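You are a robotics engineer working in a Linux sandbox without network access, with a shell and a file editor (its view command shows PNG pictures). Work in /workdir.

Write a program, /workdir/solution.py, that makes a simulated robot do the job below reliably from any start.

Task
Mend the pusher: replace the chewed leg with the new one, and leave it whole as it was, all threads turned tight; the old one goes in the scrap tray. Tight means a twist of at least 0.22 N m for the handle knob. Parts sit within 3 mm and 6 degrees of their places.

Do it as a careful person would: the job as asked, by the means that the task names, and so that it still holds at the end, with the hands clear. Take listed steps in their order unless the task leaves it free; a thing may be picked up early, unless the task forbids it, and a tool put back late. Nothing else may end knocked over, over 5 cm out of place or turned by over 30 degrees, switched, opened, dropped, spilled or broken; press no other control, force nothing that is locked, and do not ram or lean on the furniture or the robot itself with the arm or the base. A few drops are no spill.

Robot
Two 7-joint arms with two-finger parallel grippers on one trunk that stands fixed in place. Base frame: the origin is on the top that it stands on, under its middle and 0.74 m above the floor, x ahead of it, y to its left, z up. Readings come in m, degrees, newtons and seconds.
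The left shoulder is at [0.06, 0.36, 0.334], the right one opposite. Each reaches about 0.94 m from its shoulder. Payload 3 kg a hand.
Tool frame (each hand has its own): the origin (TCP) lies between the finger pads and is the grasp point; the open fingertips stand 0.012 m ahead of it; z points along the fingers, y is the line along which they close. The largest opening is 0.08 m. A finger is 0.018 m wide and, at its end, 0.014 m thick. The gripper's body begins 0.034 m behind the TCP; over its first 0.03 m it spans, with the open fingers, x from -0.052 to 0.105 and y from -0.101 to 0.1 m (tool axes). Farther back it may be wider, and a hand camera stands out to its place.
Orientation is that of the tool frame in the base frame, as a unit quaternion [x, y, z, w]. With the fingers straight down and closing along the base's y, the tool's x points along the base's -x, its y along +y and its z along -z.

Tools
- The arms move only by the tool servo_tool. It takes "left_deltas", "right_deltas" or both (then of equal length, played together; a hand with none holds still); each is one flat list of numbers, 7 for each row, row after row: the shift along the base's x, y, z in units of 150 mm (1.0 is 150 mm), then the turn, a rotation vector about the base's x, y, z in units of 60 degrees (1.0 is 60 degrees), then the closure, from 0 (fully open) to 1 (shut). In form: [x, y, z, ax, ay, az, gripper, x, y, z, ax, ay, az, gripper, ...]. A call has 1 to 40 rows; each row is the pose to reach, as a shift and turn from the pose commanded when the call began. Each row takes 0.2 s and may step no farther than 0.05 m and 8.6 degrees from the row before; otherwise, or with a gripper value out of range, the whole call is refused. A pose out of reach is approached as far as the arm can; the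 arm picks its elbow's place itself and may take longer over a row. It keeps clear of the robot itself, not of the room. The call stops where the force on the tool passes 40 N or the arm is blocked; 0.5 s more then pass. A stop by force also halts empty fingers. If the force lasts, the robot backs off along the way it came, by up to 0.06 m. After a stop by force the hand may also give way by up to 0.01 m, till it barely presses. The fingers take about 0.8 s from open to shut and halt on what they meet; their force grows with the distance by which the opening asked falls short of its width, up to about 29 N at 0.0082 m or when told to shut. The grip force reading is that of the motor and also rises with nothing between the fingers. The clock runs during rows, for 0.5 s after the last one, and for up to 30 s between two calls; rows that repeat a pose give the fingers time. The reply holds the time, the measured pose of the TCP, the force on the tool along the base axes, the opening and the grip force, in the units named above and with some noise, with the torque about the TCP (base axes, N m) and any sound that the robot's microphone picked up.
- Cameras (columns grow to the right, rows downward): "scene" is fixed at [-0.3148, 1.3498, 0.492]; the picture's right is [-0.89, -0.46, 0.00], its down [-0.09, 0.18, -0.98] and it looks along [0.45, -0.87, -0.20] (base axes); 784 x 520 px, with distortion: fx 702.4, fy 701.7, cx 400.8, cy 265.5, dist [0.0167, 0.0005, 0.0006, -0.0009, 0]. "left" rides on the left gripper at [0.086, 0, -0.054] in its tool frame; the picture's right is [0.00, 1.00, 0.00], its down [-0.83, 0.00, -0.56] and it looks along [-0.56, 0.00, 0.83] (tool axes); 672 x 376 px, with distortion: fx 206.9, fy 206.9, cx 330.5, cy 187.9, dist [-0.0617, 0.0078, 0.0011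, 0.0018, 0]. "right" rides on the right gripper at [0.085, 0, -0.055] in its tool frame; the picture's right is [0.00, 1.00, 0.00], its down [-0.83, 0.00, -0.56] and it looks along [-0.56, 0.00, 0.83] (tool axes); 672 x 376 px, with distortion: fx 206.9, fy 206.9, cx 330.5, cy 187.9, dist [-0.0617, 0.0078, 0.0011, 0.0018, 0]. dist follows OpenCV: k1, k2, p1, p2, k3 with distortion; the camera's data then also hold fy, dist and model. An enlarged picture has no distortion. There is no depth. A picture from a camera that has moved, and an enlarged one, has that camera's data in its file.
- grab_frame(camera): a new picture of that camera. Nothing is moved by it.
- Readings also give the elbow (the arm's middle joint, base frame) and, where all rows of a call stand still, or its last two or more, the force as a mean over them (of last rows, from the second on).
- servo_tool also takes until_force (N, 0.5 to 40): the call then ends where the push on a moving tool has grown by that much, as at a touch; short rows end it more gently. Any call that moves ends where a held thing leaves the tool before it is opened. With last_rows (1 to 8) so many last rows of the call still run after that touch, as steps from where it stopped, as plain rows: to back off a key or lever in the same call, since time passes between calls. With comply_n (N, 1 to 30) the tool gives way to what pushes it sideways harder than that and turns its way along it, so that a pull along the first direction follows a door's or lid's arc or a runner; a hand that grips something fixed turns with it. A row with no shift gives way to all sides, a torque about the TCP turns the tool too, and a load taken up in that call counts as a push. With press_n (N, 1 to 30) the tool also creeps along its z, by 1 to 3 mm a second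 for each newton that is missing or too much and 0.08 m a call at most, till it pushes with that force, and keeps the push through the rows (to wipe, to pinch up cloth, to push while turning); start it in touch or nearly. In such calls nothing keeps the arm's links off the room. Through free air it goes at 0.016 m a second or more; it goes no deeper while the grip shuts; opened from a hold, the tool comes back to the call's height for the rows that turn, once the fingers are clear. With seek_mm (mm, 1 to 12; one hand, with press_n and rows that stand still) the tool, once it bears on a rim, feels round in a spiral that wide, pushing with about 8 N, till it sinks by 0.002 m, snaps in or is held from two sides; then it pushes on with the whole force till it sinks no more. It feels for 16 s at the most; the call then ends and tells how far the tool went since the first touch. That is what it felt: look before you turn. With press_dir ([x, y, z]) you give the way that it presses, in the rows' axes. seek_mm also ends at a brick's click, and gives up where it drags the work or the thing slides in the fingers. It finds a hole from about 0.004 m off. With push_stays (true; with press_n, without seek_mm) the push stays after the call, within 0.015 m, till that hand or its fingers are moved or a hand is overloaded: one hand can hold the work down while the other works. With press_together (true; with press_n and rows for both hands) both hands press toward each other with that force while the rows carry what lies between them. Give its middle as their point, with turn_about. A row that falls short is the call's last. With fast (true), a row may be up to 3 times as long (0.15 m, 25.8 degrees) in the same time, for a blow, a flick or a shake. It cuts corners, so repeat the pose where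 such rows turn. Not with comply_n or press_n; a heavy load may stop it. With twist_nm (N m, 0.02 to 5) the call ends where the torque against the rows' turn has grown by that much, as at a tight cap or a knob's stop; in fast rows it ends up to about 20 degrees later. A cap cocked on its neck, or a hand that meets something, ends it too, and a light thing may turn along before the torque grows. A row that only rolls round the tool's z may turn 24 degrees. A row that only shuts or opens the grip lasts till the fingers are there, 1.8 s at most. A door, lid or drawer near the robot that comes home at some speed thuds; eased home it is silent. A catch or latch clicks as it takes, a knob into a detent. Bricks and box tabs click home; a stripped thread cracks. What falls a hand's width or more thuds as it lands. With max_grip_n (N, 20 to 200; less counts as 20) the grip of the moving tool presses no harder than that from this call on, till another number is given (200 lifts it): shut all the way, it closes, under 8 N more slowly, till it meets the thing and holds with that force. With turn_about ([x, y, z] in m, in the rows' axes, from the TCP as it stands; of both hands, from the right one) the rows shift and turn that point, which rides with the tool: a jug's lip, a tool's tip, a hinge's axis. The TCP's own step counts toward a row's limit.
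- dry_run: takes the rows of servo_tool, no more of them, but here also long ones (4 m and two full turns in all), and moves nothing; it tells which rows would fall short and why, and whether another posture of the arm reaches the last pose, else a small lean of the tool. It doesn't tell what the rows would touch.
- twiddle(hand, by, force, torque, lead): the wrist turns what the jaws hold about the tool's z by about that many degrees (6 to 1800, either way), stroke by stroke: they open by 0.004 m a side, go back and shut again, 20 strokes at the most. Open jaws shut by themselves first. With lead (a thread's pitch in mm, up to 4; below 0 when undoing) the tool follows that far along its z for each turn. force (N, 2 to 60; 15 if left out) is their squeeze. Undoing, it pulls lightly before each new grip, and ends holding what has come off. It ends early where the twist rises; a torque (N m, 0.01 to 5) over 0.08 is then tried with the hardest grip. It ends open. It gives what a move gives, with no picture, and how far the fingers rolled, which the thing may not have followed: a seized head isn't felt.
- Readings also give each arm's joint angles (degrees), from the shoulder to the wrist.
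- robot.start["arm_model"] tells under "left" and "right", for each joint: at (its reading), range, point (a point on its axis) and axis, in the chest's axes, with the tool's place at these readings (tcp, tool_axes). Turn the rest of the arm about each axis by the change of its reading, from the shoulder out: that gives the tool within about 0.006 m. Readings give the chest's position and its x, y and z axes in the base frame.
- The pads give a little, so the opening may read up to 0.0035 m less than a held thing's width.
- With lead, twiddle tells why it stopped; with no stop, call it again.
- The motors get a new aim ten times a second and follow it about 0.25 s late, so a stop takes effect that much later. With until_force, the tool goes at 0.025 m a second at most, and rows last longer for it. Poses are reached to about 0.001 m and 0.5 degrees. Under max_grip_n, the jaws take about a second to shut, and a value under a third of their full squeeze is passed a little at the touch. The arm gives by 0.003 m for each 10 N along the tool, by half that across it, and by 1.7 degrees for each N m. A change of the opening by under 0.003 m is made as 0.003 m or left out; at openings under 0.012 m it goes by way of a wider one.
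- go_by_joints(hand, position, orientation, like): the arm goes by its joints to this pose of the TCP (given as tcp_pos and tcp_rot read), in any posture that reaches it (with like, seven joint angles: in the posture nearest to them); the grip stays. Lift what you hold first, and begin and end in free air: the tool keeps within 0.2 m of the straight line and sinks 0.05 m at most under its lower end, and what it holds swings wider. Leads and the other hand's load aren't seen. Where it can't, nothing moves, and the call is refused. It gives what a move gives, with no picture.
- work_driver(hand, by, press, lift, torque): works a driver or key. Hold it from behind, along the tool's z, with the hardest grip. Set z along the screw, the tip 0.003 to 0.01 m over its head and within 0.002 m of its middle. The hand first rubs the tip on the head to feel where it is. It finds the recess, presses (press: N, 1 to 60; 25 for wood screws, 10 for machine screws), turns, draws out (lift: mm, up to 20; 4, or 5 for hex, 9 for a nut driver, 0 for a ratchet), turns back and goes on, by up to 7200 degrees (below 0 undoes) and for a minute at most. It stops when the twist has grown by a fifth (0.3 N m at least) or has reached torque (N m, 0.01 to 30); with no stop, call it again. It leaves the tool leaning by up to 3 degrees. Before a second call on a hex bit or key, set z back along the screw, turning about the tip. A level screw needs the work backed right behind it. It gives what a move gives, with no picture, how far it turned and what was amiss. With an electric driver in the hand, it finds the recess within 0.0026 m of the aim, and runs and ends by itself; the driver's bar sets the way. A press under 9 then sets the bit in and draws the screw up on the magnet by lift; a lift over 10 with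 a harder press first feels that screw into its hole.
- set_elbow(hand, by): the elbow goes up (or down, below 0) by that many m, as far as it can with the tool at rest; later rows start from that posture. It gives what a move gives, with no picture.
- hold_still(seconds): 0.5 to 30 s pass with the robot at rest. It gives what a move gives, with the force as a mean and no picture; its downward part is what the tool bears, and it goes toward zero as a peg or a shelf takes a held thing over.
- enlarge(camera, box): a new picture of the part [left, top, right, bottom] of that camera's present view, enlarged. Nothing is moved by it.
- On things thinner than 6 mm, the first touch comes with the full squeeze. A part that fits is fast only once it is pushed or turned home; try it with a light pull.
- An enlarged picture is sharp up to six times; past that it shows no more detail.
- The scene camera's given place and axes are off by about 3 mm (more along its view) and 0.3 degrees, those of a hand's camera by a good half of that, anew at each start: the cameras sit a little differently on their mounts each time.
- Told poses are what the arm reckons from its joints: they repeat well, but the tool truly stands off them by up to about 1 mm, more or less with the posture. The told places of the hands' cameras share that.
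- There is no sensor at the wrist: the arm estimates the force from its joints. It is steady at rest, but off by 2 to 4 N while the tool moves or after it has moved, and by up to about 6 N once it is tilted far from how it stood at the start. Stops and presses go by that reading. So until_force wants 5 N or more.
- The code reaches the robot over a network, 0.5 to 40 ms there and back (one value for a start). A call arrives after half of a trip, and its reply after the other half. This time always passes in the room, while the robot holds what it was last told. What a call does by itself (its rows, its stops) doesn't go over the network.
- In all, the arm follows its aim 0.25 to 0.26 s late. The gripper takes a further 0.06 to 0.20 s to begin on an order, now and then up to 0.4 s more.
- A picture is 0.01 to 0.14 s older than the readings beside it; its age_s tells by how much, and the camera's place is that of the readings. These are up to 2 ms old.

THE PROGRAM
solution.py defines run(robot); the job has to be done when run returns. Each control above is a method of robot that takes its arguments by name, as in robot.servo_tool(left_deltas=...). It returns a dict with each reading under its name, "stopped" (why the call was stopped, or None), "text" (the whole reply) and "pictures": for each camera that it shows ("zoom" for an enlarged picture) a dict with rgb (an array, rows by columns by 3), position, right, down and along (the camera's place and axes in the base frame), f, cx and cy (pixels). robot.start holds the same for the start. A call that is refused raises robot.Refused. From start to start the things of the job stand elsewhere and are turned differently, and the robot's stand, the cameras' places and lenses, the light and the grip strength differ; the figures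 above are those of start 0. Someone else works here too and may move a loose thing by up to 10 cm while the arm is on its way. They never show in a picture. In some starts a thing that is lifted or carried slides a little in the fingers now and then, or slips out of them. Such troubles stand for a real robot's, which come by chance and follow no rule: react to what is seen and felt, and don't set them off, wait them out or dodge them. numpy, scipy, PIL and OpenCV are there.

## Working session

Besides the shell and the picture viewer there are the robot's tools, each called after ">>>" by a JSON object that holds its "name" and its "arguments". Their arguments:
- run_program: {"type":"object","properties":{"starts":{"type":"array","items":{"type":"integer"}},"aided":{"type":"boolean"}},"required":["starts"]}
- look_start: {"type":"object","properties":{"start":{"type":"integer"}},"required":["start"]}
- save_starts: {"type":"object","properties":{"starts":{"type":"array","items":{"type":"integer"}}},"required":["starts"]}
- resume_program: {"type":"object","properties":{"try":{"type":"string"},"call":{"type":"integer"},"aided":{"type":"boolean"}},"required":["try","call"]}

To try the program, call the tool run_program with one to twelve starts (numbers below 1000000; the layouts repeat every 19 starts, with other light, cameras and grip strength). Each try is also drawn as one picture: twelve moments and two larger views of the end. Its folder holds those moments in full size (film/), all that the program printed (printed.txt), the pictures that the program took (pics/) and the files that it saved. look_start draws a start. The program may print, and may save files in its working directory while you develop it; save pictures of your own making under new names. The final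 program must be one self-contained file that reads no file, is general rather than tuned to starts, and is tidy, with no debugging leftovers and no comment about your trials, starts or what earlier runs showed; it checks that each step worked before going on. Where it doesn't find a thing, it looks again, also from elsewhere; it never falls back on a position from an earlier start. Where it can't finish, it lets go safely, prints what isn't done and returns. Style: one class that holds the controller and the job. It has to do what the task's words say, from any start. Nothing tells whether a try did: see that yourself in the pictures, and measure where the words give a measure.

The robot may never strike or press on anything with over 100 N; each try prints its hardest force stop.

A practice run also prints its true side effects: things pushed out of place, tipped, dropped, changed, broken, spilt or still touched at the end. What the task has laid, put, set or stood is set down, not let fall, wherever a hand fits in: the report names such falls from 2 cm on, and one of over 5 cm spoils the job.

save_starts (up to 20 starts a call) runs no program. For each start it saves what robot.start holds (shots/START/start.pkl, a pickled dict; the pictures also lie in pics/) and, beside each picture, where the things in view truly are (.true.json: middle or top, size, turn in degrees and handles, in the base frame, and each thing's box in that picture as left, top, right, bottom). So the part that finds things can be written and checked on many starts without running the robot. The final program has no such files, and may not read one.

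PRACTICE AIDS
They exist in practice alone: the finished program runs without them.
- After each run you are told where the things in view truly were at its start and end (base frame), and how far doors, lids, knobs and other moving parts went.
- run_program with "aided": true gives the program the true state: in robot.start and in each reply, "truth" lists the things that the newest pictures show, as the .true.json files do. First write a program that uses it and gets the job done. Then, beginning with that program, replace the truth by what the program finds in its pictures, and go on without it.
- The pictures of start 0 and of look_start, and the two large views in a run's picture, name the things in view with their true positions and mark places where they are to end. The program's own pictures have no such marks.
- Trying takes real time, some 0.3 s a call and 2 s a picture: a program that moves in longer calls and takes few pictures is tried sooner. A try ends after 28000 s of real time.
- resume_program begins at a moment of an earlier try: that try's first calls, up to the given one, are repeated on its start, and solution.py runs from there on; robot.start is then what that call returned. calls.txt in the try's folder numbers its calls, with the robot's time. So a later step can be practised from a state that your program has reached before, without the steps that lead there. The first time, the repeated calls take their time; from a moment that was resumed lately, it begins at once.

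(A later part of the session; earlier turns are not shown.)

```bash
cd /workdir && cat src/b_vision.py src/dev.py; cat tmp/e13.py; cat rl.sh lg.sh mv.sh; ls runs | tail -12
```

```text
def log_colour(rgb):
    red, green, blue = np.moveaxis(np.log(rgb + 8), -1, 0)
    return np.stack([red - green, green - blue, red, red - 2 * green + blue], axis=-1)


def likeness(view, rgb, colour):
    """How well, from 0 to 1, colours out of a view match a material."""
    shade = log_colour(rgb) - view.table
    inside = np.minimum(shade - COLOURS[colour, 0], COLOURS[colour, 1] - shade)
    return np.clip(0.5 + inside / FADE, 0, 1).min(axis=-1)


def make_view(picture, tool, gap, mount):
    """A hand camera's picture with its corrected pose, the table's colour and the hand masked."""
    camera = np.eye(4)
    camera[:3] = np.transpose([picture[key] for key in ("right", "down", "along", "position")])
    rgb = cv2.GaussianBlur(picture["rgb"].astype(np.float32), (0, 0), 0.6)
    shade = log_colour(rgb[::2, ::2]).reshape(-1, 4)
    table = np.array([0.19, 0.28, 5.0, -0.09])
    for spread in ((0.13, 0.14, 0.8, 0.12), (0.05, 0.07, 0.8, 0.06)):
        near = (abs(shade - table) < spread).all(axis=1)
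        table = np.median(shade[near], axis=0) if near.any() else table
    view = SimpleNamespace(camera=camera @ mount, rgb=rgb, table=table,
                           distortion=picture.get("dist", np.zeros(5)),
                           focus=np.array([picture["f"], picture.get("fy", picture["f"])]),
                           centre=np.array([picture["cx"], picture["cy"]]),
                           clear=np.ones(rgb.shape[:2], np.float32))
    return masked(view, [(finger_shape(gap), tool)])


def masked(view, scene, margin=0):
    """The view without what the scene covers in it, and so many pixels around that."""
    clear = np.ones_like(view.clear)
    for shape, pose in scene:
        for piece in shape:
            outline = project(view, carry(pose, np.vstack([piece.corners, piece.spots])))
            cv2.fillConvexPoly(clear, cv2.convexHull(outline.round().astype(np.int32)), 0)
    clear = view.clear * cv2.erode(clear, np.ones((2 * margin + 1,) * 2))
    return SimpleNamespace(**{**vars(view), "clear": clear})


def evidence(views, points, colour):
    """For each view and each point of a grid: its likeness to a material, and if it is seen."""
    pixels = [project(view, points) for view in views]
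    return (np.array([likeness(view, sample(view.rgb, at), colour)
                      for view, at in zip(views, pixels)]),
            np.array([sample(view.clear, at) > 0.99 for view, at in zip(views, pixels)]))


def unlike_table(views, points):
    """Where no view that sees a point of a grid shows plain table there, free of any edge."""
    match, seen = evidence(views, points, TABLE)
    contrast = [sample(cv2.morphologyEx(np.log(view.rgb[..., 1] + 8), cv2.MORPH_GRADIENT,
                                        np.ones((3, 3))), project(view, points)) for view in views]
    return seen.any(axis=0) & ~((match * seen > 0.5) & (np.array(contrast) < 0.12)).any(axis=0)


def top_view(scene, xs, ys):
    """The height and the colour of a scene seen from straight above, indexed [x, y]."""
    above = np.stack(np.meshgrid(xs, ys, [1.0], indexing="ij"), axis=-1).reshape(-1, 3)
    depth, colour = cast(scene, above, np.tile([0.0, 0.0, -1.0], (len(above), 1)))
    return np.maximum(1 - depth, 0).reshape(len(xs), -1), colour.reshape(len(xs), -1)


def search(views, scene, low, high, yaws, count):
    """The likeliest places of a scene on the table between two corners, by its top faces."""
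    cell = 0.003
    span = cell * np.arange(-52, 53)
    height, colour = top_view(scene, span, span)
    level = np.round(height / 0.012)
    xs, ys = (np.arange(a - 0.15, b + 0.15, cell) for a, b in zip(low, high))
    layers = []
    for tint, step in sorted(set(zip(colour[height > 0], level[height > 0]))):
        face = (colour == tint) & (level == step)
        if tint != TABLE and face.sum() > 60:
            rim = ndimage.binary_dilation(face, iterations=4) & (colour != tint)
            grid = np.stack(np.meshgrid(xs, ys, [height[face].mean()], indexing="ij"), axis=-1)
            match, seen = evidence(views, grid[:, :, 0], tint)
            agreed = ((match * seen).sum(axis=0) / np.maximum(seen.sum(axis=0), 1)) ** 2
            layers.append((np.float32(face / face.sum() - rim / rim.sum()), np.float32(agreed)))
    scores = np.zeros((len(yaws), len(xs), len(ys)), np.float32)
    for score, yaw in zip(scores, yaws):
        turn = cv2.getRotationMatrix2D((52, 52), yaw, 1)
        for stencil, match in layers:
            score += cv2.filter2D(match, -1, cv2.warpAffine(stencil, turn, stencil.shape))
    scores = scores[:, 50:-50, 50:-50]
    places = []
    for _ in range(count):
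        k, i, j = np.unravel_index(scores.argmax(), scores.shape)
        places.append(frame(xs[50 + i], ys[50 + j], 0, yaws[k]))
        scores[:, max(i - 6, 0):i + 7, max(j - 6, 0):j + 7] = -1
    return places


def search_fallen(views, shape, others, ceiling):
    """Likely poses of a shape that lies anyhow under a height map: its colours fill it in all views."""
    colours, rng = list({piece.colour for piece in shape} - {BRASS}), np.random.default_rng(0)
    grid = np.stack(np.meshgrid(MAP_X, MAP_Y, np.arange(0.0025, 0.15, CELL), indexing="ij"), axis=-1)
    free = grid[..., 2] < ceiling[..., None]
    points = grid[free]
    sheet = np.resize(points, (len(points) // 1000 + 1, 1000, 3))
    both = np.max([evidence(views, sheet, colour) for colour in colours], axis=0)
    match, seen = both.reshape(2, len(views), -1)[..., :len(points)]
    likely = (match * seen > 0.5).any(axis=0)
    for shown, view in zip(seen, views):
        eye = view.camera[:3, 3]
        depth, tint = cast(others, eye, points[likely] - eye)
        shown[likely] *= (depth > 1) & ~np.isin(tint, colours)
    filled = np.zeros(free.shape)
    filled[free] = 1e-9 + likely * ((match * seen).sum(axis=0) / (seen.sum(axis=0) + 0.3)) ** 3

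    spots = spots_on(shape)
    probes = rng.uniform(spots.min(axis=0) - 0.012, spots.max(axis=0) + 0.012, (4000, 3))
    probes = np.vstack([probes[within(shape, probes, 0)][:100],
                        probes[within(shape, probes, 0.012) & ~within(shape, probes, 0.005)][:100]])
    middle = probes[:100].mean(axis=0)

    def poses(trials):
        result = frame(*trials[:, :3].T)
        result[:, :3, :3] = Rotation.from_euler("xyz", trials[:, 3:], degrees=True).as_matrix()
        return result @ frame(*-middle)

    def score(trials):
        placed = poses(trials)
        cells = np.round((probes @ np.swapaxes(placed[:, :3, :3], 1, 2) + placed[:, None, :3, 3]
                          - grid[0, 0, 0]) / CELL).astype(int)
        value = filled.flat[np.ravel_multi_index(np.moveaxis(cells, -1, 0), free.shape, "clip")]
        value[cells[..., 2] < 0] = 0
        return value[:, :100].mean(axis=1) - 0.6 * value[:, 100:].mean(axis=1)

    found = []
    for roll in range(-180, 180, 45):
        for yaw in (0, 180):
            seeds = rng.choice(points, 1000, p=filled[free] / filled.sum())
            trials = np.c_[seeds, rng.uniform((roll - 22, -15, yaw - 90), (roll + 22, 15, yaw + 90),
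                                              (1000, 3))]
            for spread in np.geomspace(1, 0.1, 16):
                best = trials[np.argsort(-score(trials))[:int(4 + 50 * spread)]]
                trials = np.vstack([best, best[rng.integers(len(best), size=250)] + spread
                                    * rng.normal(0, (0.012, 0.012, 0.008, 10, 5, 10), (250, 6))])
            found.append(poses(best[:1])[0])
    return found


def model_edges(view, moving, others):
    """Spots on the moving shapes' edges where the view should show a change of colour."""
    pieces = [(piece, pose) for shape, pose in moving for piece in shape]
    spots = np.vstack([carry(pose, piece.spots) for piece, pose in pieces])
    ways = np.vstack([piece.ways @ pose[:3, :3].T for piece, pose in pieces])
    own = np.concatenate([np.full(len(piece.spots), piece.colour) for piece, _ in pieces])
    eye = view.camera[:3, 3]
    rays = spots - eye
    across = np.cross(rays, ways)
    distance = np.linalg.norm(rays, axis=1)
    keep = ((sample(view.clear, project(view, spots)[None])[0] > 0.99)
            & (np.linalg.norm(across, axis=1) > 0.3 * distance))
    keep[keep] = cast(moving + others, eye, rays[keep])[0] > 1 - 0.0007 / distance[keep]
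    spots, ways, own, rays, across = (a[keep] for a in (spots, ways, own, rays, across))
    across *= (distance[keep] / view.focus[0] / np.linalg.norm(across, axis=1))[:, None]
    far_a, a, b, far_b = (cast(moving + others, eye, rays + side * across)[1]
                          for side in (-1.8, -0.4, 0.4, 1.8))
    keep = (a != b) & (a == far_a) & (b == far_b) & ((a == own) | (b == own))
    return spots[keep], ways[keep], across[keep], a[keep], b[keep]


def measure_edges(view, moving, others, reach):
    """Seek each model edge in the picture, up to reach pixels across it.

    Gives the spots, the pixels that each moves across its edge per metre, the pixels by which
    the picture's edge lies off, and how clear that edge is, from 0 to 1.
    """
    spots, ways, across, before, after = model_edges(view, moving, others)
    if not len(spots):
        return np.zeros((0, 3)), np.zeros((0, 3)), np.zeros(0), np.zeros(0)
    pixels = project(view, spots)
    slope = np.stack([(project(view, spots + 1e-5 * axis) - pixels) / 1e-5
                      for axis in np.eye(3)], axis=-1)
    normal = np.einsum("nij,nj->ni", slope, ways)[:, ::-1] * [1, -1]
    normal /= np.linalg.norm(normal, axis=1, keepdims=True)
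    normal *= np.sign(np.einsum("ni,nij,nj->n", normal, slope, across))[:, None]
    steps = np.arange(-reach - 3, reach + 3.1, 0.5)
    line = pixels[:, None] + steps[:, None] * normal[:, None]
    rgb = sample(view.rgb, line)
    lean = likeness(view, rgb, after[:, None]) - likeness(view, rgb, before[:, None])
    jump = ndimage.correlate1d(lean, np.array([-1, -1, -1, -1, 0, 1, 1, 1, 1]) / 8, axis=1)
    change = np.linalg.norm(ndimage.correlate1d(np.log(rgb + 8), [-1, 0, 0, 0, 1], axis=1), axis=2)
    hidden = ndimage.minimum_filter1d(sample(view.clear, line), 7, axis=1) < 0.99
    merit = (jump + 0.5 * np.minimum(change, 0.5) - 0.2 * abs(steps) / reach - 9 * hidden)[:, 6:-6]
    rows, best = np.arange(len(spots))[:, None], merit.argmax(axis=1) + 6
    around = rgb[rows, best[:, None] + np.arange(-4, 5)]
    contrast = around[:, -1] - around[:, 0]
    share = (np.einsum("nkc,nc->nk", around - around[:, :1], contrast)
             / ((contrast ** 2).sum(axis=1, keepdims=True) + 1e-3))
    miss = steps[best] + 2.25 - 0.5 * share.clip(0, 1).sum(axis=1)
    strength = np.clip(2.5 * jump[rows[:, 0], best], 0, 1)
    shown = ~hidden[:, len(steps) // 2]
    pull = np.einsum("ni,nij->nj", normal, slope)
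    return spots[shown], pull[shown], miss[shown], strength[shown]


def motion_rows(spots, pull, pose):
    """How the spots move across their edges for a step in the axes of pose."""
    return np.hstack([pull @ pose[:3, :3], np.cross(spots - pose[:3, 3], pull) @ pose[:3, :3]])


def fit(views, scene, others, pose, slack, reaches, mount_slack=(1e-9,) * 6):
    """Move a scene from pose, as far as the slack of each axis allows, onto its pictured edges.

    Gives the pose, the share of edges found in the worst seen direction, and the correction
    of the camera's mount.
    """
    spread = np.r_[slack, mount_slack]
    step = np.zeros(12)
    for reach in reaches:
        here, mount = pose @ nudge(step[:6]), nudge(step[6:])
        moving = [(shape, here @ seat) for shape, seat in scene]
        rows, misses, strengths = [], [], []
        for view in views:
            view = SimpleNamespace(**{**vars(view), "camera": view.camera @ mount})
            spots, pull, miss, strength = measure_edges(view, moving, others, reach)
            rows.append(np.hstack([motion_rows(spots, pull, here),
                                   -motion_rows(spots, pull, view.camera)]) * spread)
            misses.append(miss)
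            strengths.append(strength)
        rows, miss, strength = np.vstack(rows), np.concatenate(misses), np.concatenate(strengths)
        change = np.zeros(12)
        for scale in np.geomspace(reach, max(0.5, reach / 6), 6):
            weight = 0.5 * strength / (1 + ((miss - rows @ change) / scale) ** 2)
            change = np.linalg.solve((rows.T * weight) @ rows + np.eye(12),
                                     (rows.T * weight) @ miss - step / spread)
        step += change * spread
    found = (strength > 0.5) & (abs(miss - rows @ change) < 1.2)
    telling = (rows[:, :2] / spread[:2]) ** 2
    telling /= telling.sum(axis=1, keepdims=True) + 1e-9
    support = ((found @ telling ** 2) / ((telling ** 2).sum(axis=0) + 1)).min()
    return pose @ nudge(step[:6]), support, nudge(step[6:])



# ======== development harness (not part of the final program) ========
import pickle, traceback, time, functools
np.set_printoptions(precision=4, suppress=True, linewidth=200)
TN={"sole":"pusher sole","good leg":"leg","new leg":"leg","old leg":"chewed leg","riser":"riser","handle":"pusher handle","first knob":"handle knob","second knob":"handle knob","tray":"scrap tray"}
TC={"sole":(0,0,0.0385),"good leg":(0,0.005,0.0215),"new leg":(0,0.005,0.0215),"old leg":(0,0.005,0.0215),"riser":(0,0,0.013),"handle":(0,0,0.038),"first knob":(0,0,0.0125),"second knob":(0,0,0.0125),"tray":(0,0,0.015)}
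STOP=False
class Spy:
    def __init__(s,robot,log): s._r=robot; s._log=log; s.n=0; s.start=robot.start; s.Refused=robot.Refused; s.truth=None; s.pic=None
    def __getattr__(s,name):
        f=getattr(s._r,name)
        def g(**k):
            s.n+=1
            try: r=f(**k)
            except s._r.Refused as e: s._log('REFUSED',name,e); raise
            if name=='dry_run':
                if 'fall short' in r['text']: s._log('dry:',r['text'][r['text'].find('(row'):][:150])
            elif name in('grab_frame','enlarge'): s.truth=r.get('truth'); s.pic=r['pictures']
            elif r.get('stopped'):
                h='left' if 'left_deltas' in k else 'right'
                s._log('stop:',r['stopped'][:70],np.array(r[h+'_tcp_pos']),'F',r[h+'_contact_force'],'Tz',r[h+'_ft_torque'][2])
            return r
        return g
class Dev(PusherMender):
    def __init__(s,robot):
        s.out=open('log.txt','w'); s.mv=open('moves.txt','w'); s.depth=0; s.shots=[]
        super().__init__(Spy(robot,s.log))
    def log(s,*a): print('%d %.0fs'%(s.robot.n,s.state['time_s']),' '*s.depth,*a,file=s.out,flush=True)
    def err(s,name,pose):
        T=[t for t in (s.robot.truth or []) if t['name']==TN[name]]
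        if not T: return ''
        c=carry(pose,np.array(TC[name])); t=min(T,key=lambda t:np.linalg.norm(t['centre']-c))
        e=(c-t['centre'])@pose[:3,:3]*1000; m=72 if name in KNOBS else 180
        return 'err %.1f %.1f %.1f %.1f tilt %s'%(*e,(heading(pose)-t['yaw']+m/2)%m-m/2,t.get('tilt'))
    def look(s):
        v=super().look(); p=dict(s.robot.pic[s.hand]); p['rgb']=cv2.imencode('.png',np.ascontiguousarray(p['rgb']))[1]
        p.update(call=s.robot.n,hand=s.hand,tool=s.tool(s.hand),gap=s.reading('finger_gap'),mount=s.mount[s.hand],truth=s.robot.truth,poses={n:s.pose(n) for n in s.holder},holder=dict(s.holder),fits=[])
        s.shots.append(p); return v
    def best_fit(s,views,name,guesses,slack,reaches):
        pose,sup=super().best_fit(views,name,guesses,slack,reaches); o=offset(s.pose(name),pose)
        if slack is FALLEN: return pose,sup
        s.log('fit %s/%s n%d sup %.2f d %.1f %.1f %.1f | %.1f %.1f %.1f'%(name,s.holder[name],len(guesses),sup,*o[:3]*1000,*np.degrees(o[3:])),s.err(name,pose))
        s.shots[-1]['fits'].append((name,pose,sup,slack,s.pose(name),{n:s.pose(n) for n in s.holder},s.group(name)))
        return pose,sup
    def servo(s,poses,openings=None,**o):
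        a=s.aim[s.hand]; t0=s.state['time_s']
        try: return super().servo(poses,openings,**o)
        finally:
            t=s.tool(s.hand); e=offset(poses[-1],t); g=poses[-1]
            print('%d %.0fs %s n%d %.1fs'%(s.robot.n,s.state['time_s'],s.hand[0],len(poses),s.state['time_s']-t0),'to',g[:3,3],'%.1f'%heading(g),'err',np.round(e[:3]*1000,1),np.round(np.degrees(e[3:]),1),'gap',s.reading('finger_gap'),'F',s.reading('contact_force'),'Tz',s.reading('ft_torque')[2],'q',np.round(s.reading('joint angles')).astype(int),o,s.state['stopped'] or '',file=s.mv,flush=True)
            if np.linalg.norm(e[:3])>0.004 and not o: print(s.state['text'][:600],file=s.mv,flush=True)
    def stroke(s,knob,facing,sense):
        u=s.unwound[knob]; r=super().stroke(knob,facing,sense)
        p=s.shots[-1]; f=p['fits'][-1]; o=offset(f[5]['sole']@SEATS[knob],f[1])
        s.log('< stroke %s u %.0f rise %.1f (%.1f) yaw %.1f turned %.0f %s gap %s'%(knob,u,o[2]*1000,u/288,np.degrees(o[5])%72,s.unwound[knob]-u,r,s.reading('finger_gap')))
        return r
    def locate(s,views,name,radius):
        ok=super().locate(views,name,radius); p=s.pose(name); s.shots[-1]['located']=(name,p,ok)
        s.log('located',name,ok,'at',np.round(1000*carry(np.linalg.inv(s.pose('sole'))@p,np.array(TC[name]))),'yaw %.0f tilt %.0f'%(wrap(heading(p)-heading(s.pose('sole'))),tilt(p)),s.err(name,p)); return ok
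    def recover(s):
        if STOP: raise ValueError('stop at first setback')
        super().recover()
    def save(s,tag):
        pickle.dump({k:getattr(s,k) for k in ('aim','opening','mount','parked','hand','holder','local','bare','clutter','unwound','taken','width','lost','home')},open('state_%d.pkl'%s.robot.n,'wb'))
def traced(name,args=True,res=False,q=False):
    f=getattr(Dev,name)
    @functools.wraps(f)
    def g(s,*a,**k):
        txt=' '.join(x for x in a if isinstance(x,str))
        if args: s.log('>',name,txt,s.hand[0])
        s.depth+=1
        try: r=f(s,*a,**k)
        except RuntimeError as e:
            if s.depth==1: s.log('SETBACK',e)
            raise
        finally: s.depth-=1
        if res: s.log('<',name,txt,('%s cost %.1f goal %s %.0f'%(s.hand,r.cost,r.goal[:2,3].round(3),heading(r.goal)) if hasattr(r,'cost') else np.round(np.array(r,float),4) if r is not None else None),*(['gap',s.reading('finger_gap'),s.reading('grip_force'),'z',s.tool(s.hand)[2,3],'q',np.round(s.reading('joint angles')).astype(int)] if q else []))
        return r
    setattr(Dev,name,g)
for n in ('survey','calibrate','unscrew','tighten','take_off','hunt','scrap','assemble','make_room','put_back','retrieve','drag','hand_over','take_fallen','overview','peek','unload','recover','insert','pick','set_down'): traced(n)
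for n in ('choose','scars','settled','locate','reach_knob'): traced(n,False,True)
for n in ('lower','firm_turn','close_in'): traced(n,False,True,True)
MENDER=Dev
def run(robot):
    m=MENDER(robot); t=time.process_time()
    try: m.mend()
    except Exception: m.log(traceback.format_exc()); print('FAILED',traceback.format_exc()[-300:])
    m.log('end cpu %.0f'%(time.process_time()-t)); m.save('end')
    pickle.dump(m.shots,open('log.pkl','wb'))

class Exp(Dev):
    P=0.45; plan=None; rng=None; done=()
    def take(s,name,local):
        super().take(name,local); s.plan=None
        if s.rng is None: s.rng=np.random.default_rng(int(abs(s.pose('sole')[0,3])*1e6))
        key=(name,s.task[:3])
        if key not in s.done and name!='sole':
            s.done+=(key,)
            if s.rng.random()<s.P: s.plan=[int(s.rng.choice([0,1,1,1,1,2])),s.rng.random()]
    def attempt(s,task,*a): s.task=task; return super().attempt(task,*a)
    def servo(s,poses,openings=None,**o):
        if s.plan and s.held() and not o and len(poses)>1:
            s.plan[0]-=1
            if s.plan[0]<0:
                name=s.held(); k=len(poses)-1 if len(poses)<8 and poses[-1][2,3]>poses[0][2,3] else int(s.plan[1]**1.5*len(poses)); s.plan=None
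                P=poses[:k+1]; nx=[p for p in poses[k+1:k+3] if p[2,3]>P[-1][2,3]-0.001]; P=P+nx+[(P+nx)[-1]]*2
                w=s.width; s.width=0
                Dev.servo(s,P,[0]*k+[w+0.008]*(len(P)-k)); s.width=w
                s.log('DROP',name,'z %.0f'%((P[k]@s.local[name])[2,3]*1000))
                return Dev.servo(s,P[-1:],[0])
        return Dev.servo(s,poses,openings,**o)
MENDER=Exp
#!/bin/bash
# rl.sh run from to : recovery-level trace
./lg.sh $1 ${2:-0} ${3:-99999} | grep -v "stroke\|fit \|< locate\|> hunt\|firm_turn\|> recover\|scars\|> peek\|> set_down\|> unload\|> retrieve\|> take_fallen\|touch \[" | sed 's/  */ /g; s/ q \[.*//; s/ z \(0\.[0-9][0-9][0-9]\)[0-9]*/ z\1/' | cut -c1-${W:-130}
#!/bin/bash
# lg.sh run from to : trace lines of calls from..to
grep -v "^ \|^Trace\|^$" /workdir/runs/$1/log.txt | awk -v a=${2:-0} -v b=${3:-99999} '$1>=a && $1<=b' | sed 's/ tilt 0$//; s/stopped in row \([0-9]*\) ([a-z]* hand): /r\1 /; s/the force on the tool changed by as[ a-z]*/touch /' | cut -c1-${W:-150}
#!/bin/bash
grep "^[0-9]* [0-9]*s [lr] " /workdir/runs/$1/moves.txt | awk -v a=${2:-0} -v b=${3:-99999} '$1>=a && $1<=b' | sed 's/stopped in row \([0-9]*\) ([a-z]* hand): /r\1 /; s/the force on the tool changed by as[ a-z]*/touch /; s/  */ /g' | cut -c1-${W:-230}
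036_start6
036_start8
037_start0
038_start16
038_start20
038_start23
038_start28
038_start33
038_start34
038_start37
038_start5
039_start28
```

```bash
cd /workdir; grep -n "insert new leg" runs/038_start5/log.txt | head; grep -h "lower" runs/038_start5/log.txt | cut -c1-100 | head -40
```

```text
236:345 534s   > insert new leg l
273:396 574s   > insert new leg l
146 244s    < lower  0.0003 gap 0.0322 32.2 z 0.0221 q [ 55  29   1 134  -2  17 -48]
256 418s    < lower  0.0006 gap 0.0322 32.4 z 0.0226 q [ 69  29 -16 135  24  18 -75]
273 439s    < lower  -0.0008 gap 0.0217 31.6 z 0.0659 q [59 44  3 94 -3 42 26]
310 490s    < lower  -0.001 gap 0.0299 31.8 z 0.0283 q [  8  24  -6 144  10  13 -46]
329 514s    < lower  -0.0005 gap 0.0125 31.6 z 0.0477 q [ 12  18   9 150 -11  13 -59]
350 541s    < lower  0.0281 gap 0.0125 32.1 z 0.0714 q [  46    6   -5  164    2   10 -118]
356 545s    < lower  0.0281 gap 0.0125 31.7 z 0.0714 q [  45    6   -4  164    3   10 -119]
362 549s    < lower  0.0174 gap 0.0125 32.1 z 0.0608 q [  44    8   -3  164    4    9 -120]
368 554s    < lower  0.0278 gap 0.0125 32.1 z 0.0713 q [  45    5   -4  164    2   11 -118]
374 558s    < lower  0.0188 gap 0.0125 32.2 z 0.0623 q [  44    8   -3  164    3    9 -119]
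380 562s    < lower  0.0282 gap 0.0125 32.1 z 0.0714 q [  43    6   -3  164    2   11 -119]
386 567s    < lower  0.0194 gap 0.0125 31.7 z 0.0628 q [  43    7   -2  164    2    9 -118]
392 571s    < lower  0.0194 gap 0.0125 31.9 z 0.0631 q [  42    7   -2  164    1    9 -118]
401 578s    < lower  0.0281 gap 0.0125 32.1 z 0.0715 q [  41    5   -1  164    2   11 -119]
408 585s    < lower  0.0001 gap 0.0125 31.8 z 0.0435 q [  40   12    0  163    2    5 -118]
433 617s    < lower  -0.0003 gap 0.0299 31.9 z 0.0573 q [ 45  24  16 135 -17  22  53]
455 638s    < lower  -0.0008 gap 0.0217 31.6 z 0.12 q [ 42  16  20 136 -10  30  48]
474 657s    < lower  -0.0 gap 0.0333 32.3 z 0.0976 q [ 36  14  29 145 -17  24 -45]
596 833s    < lower  -0.0001 gap 0.0322 31.8 z 0.0977 q [ 45  31  10 114  -9  36  56]
```

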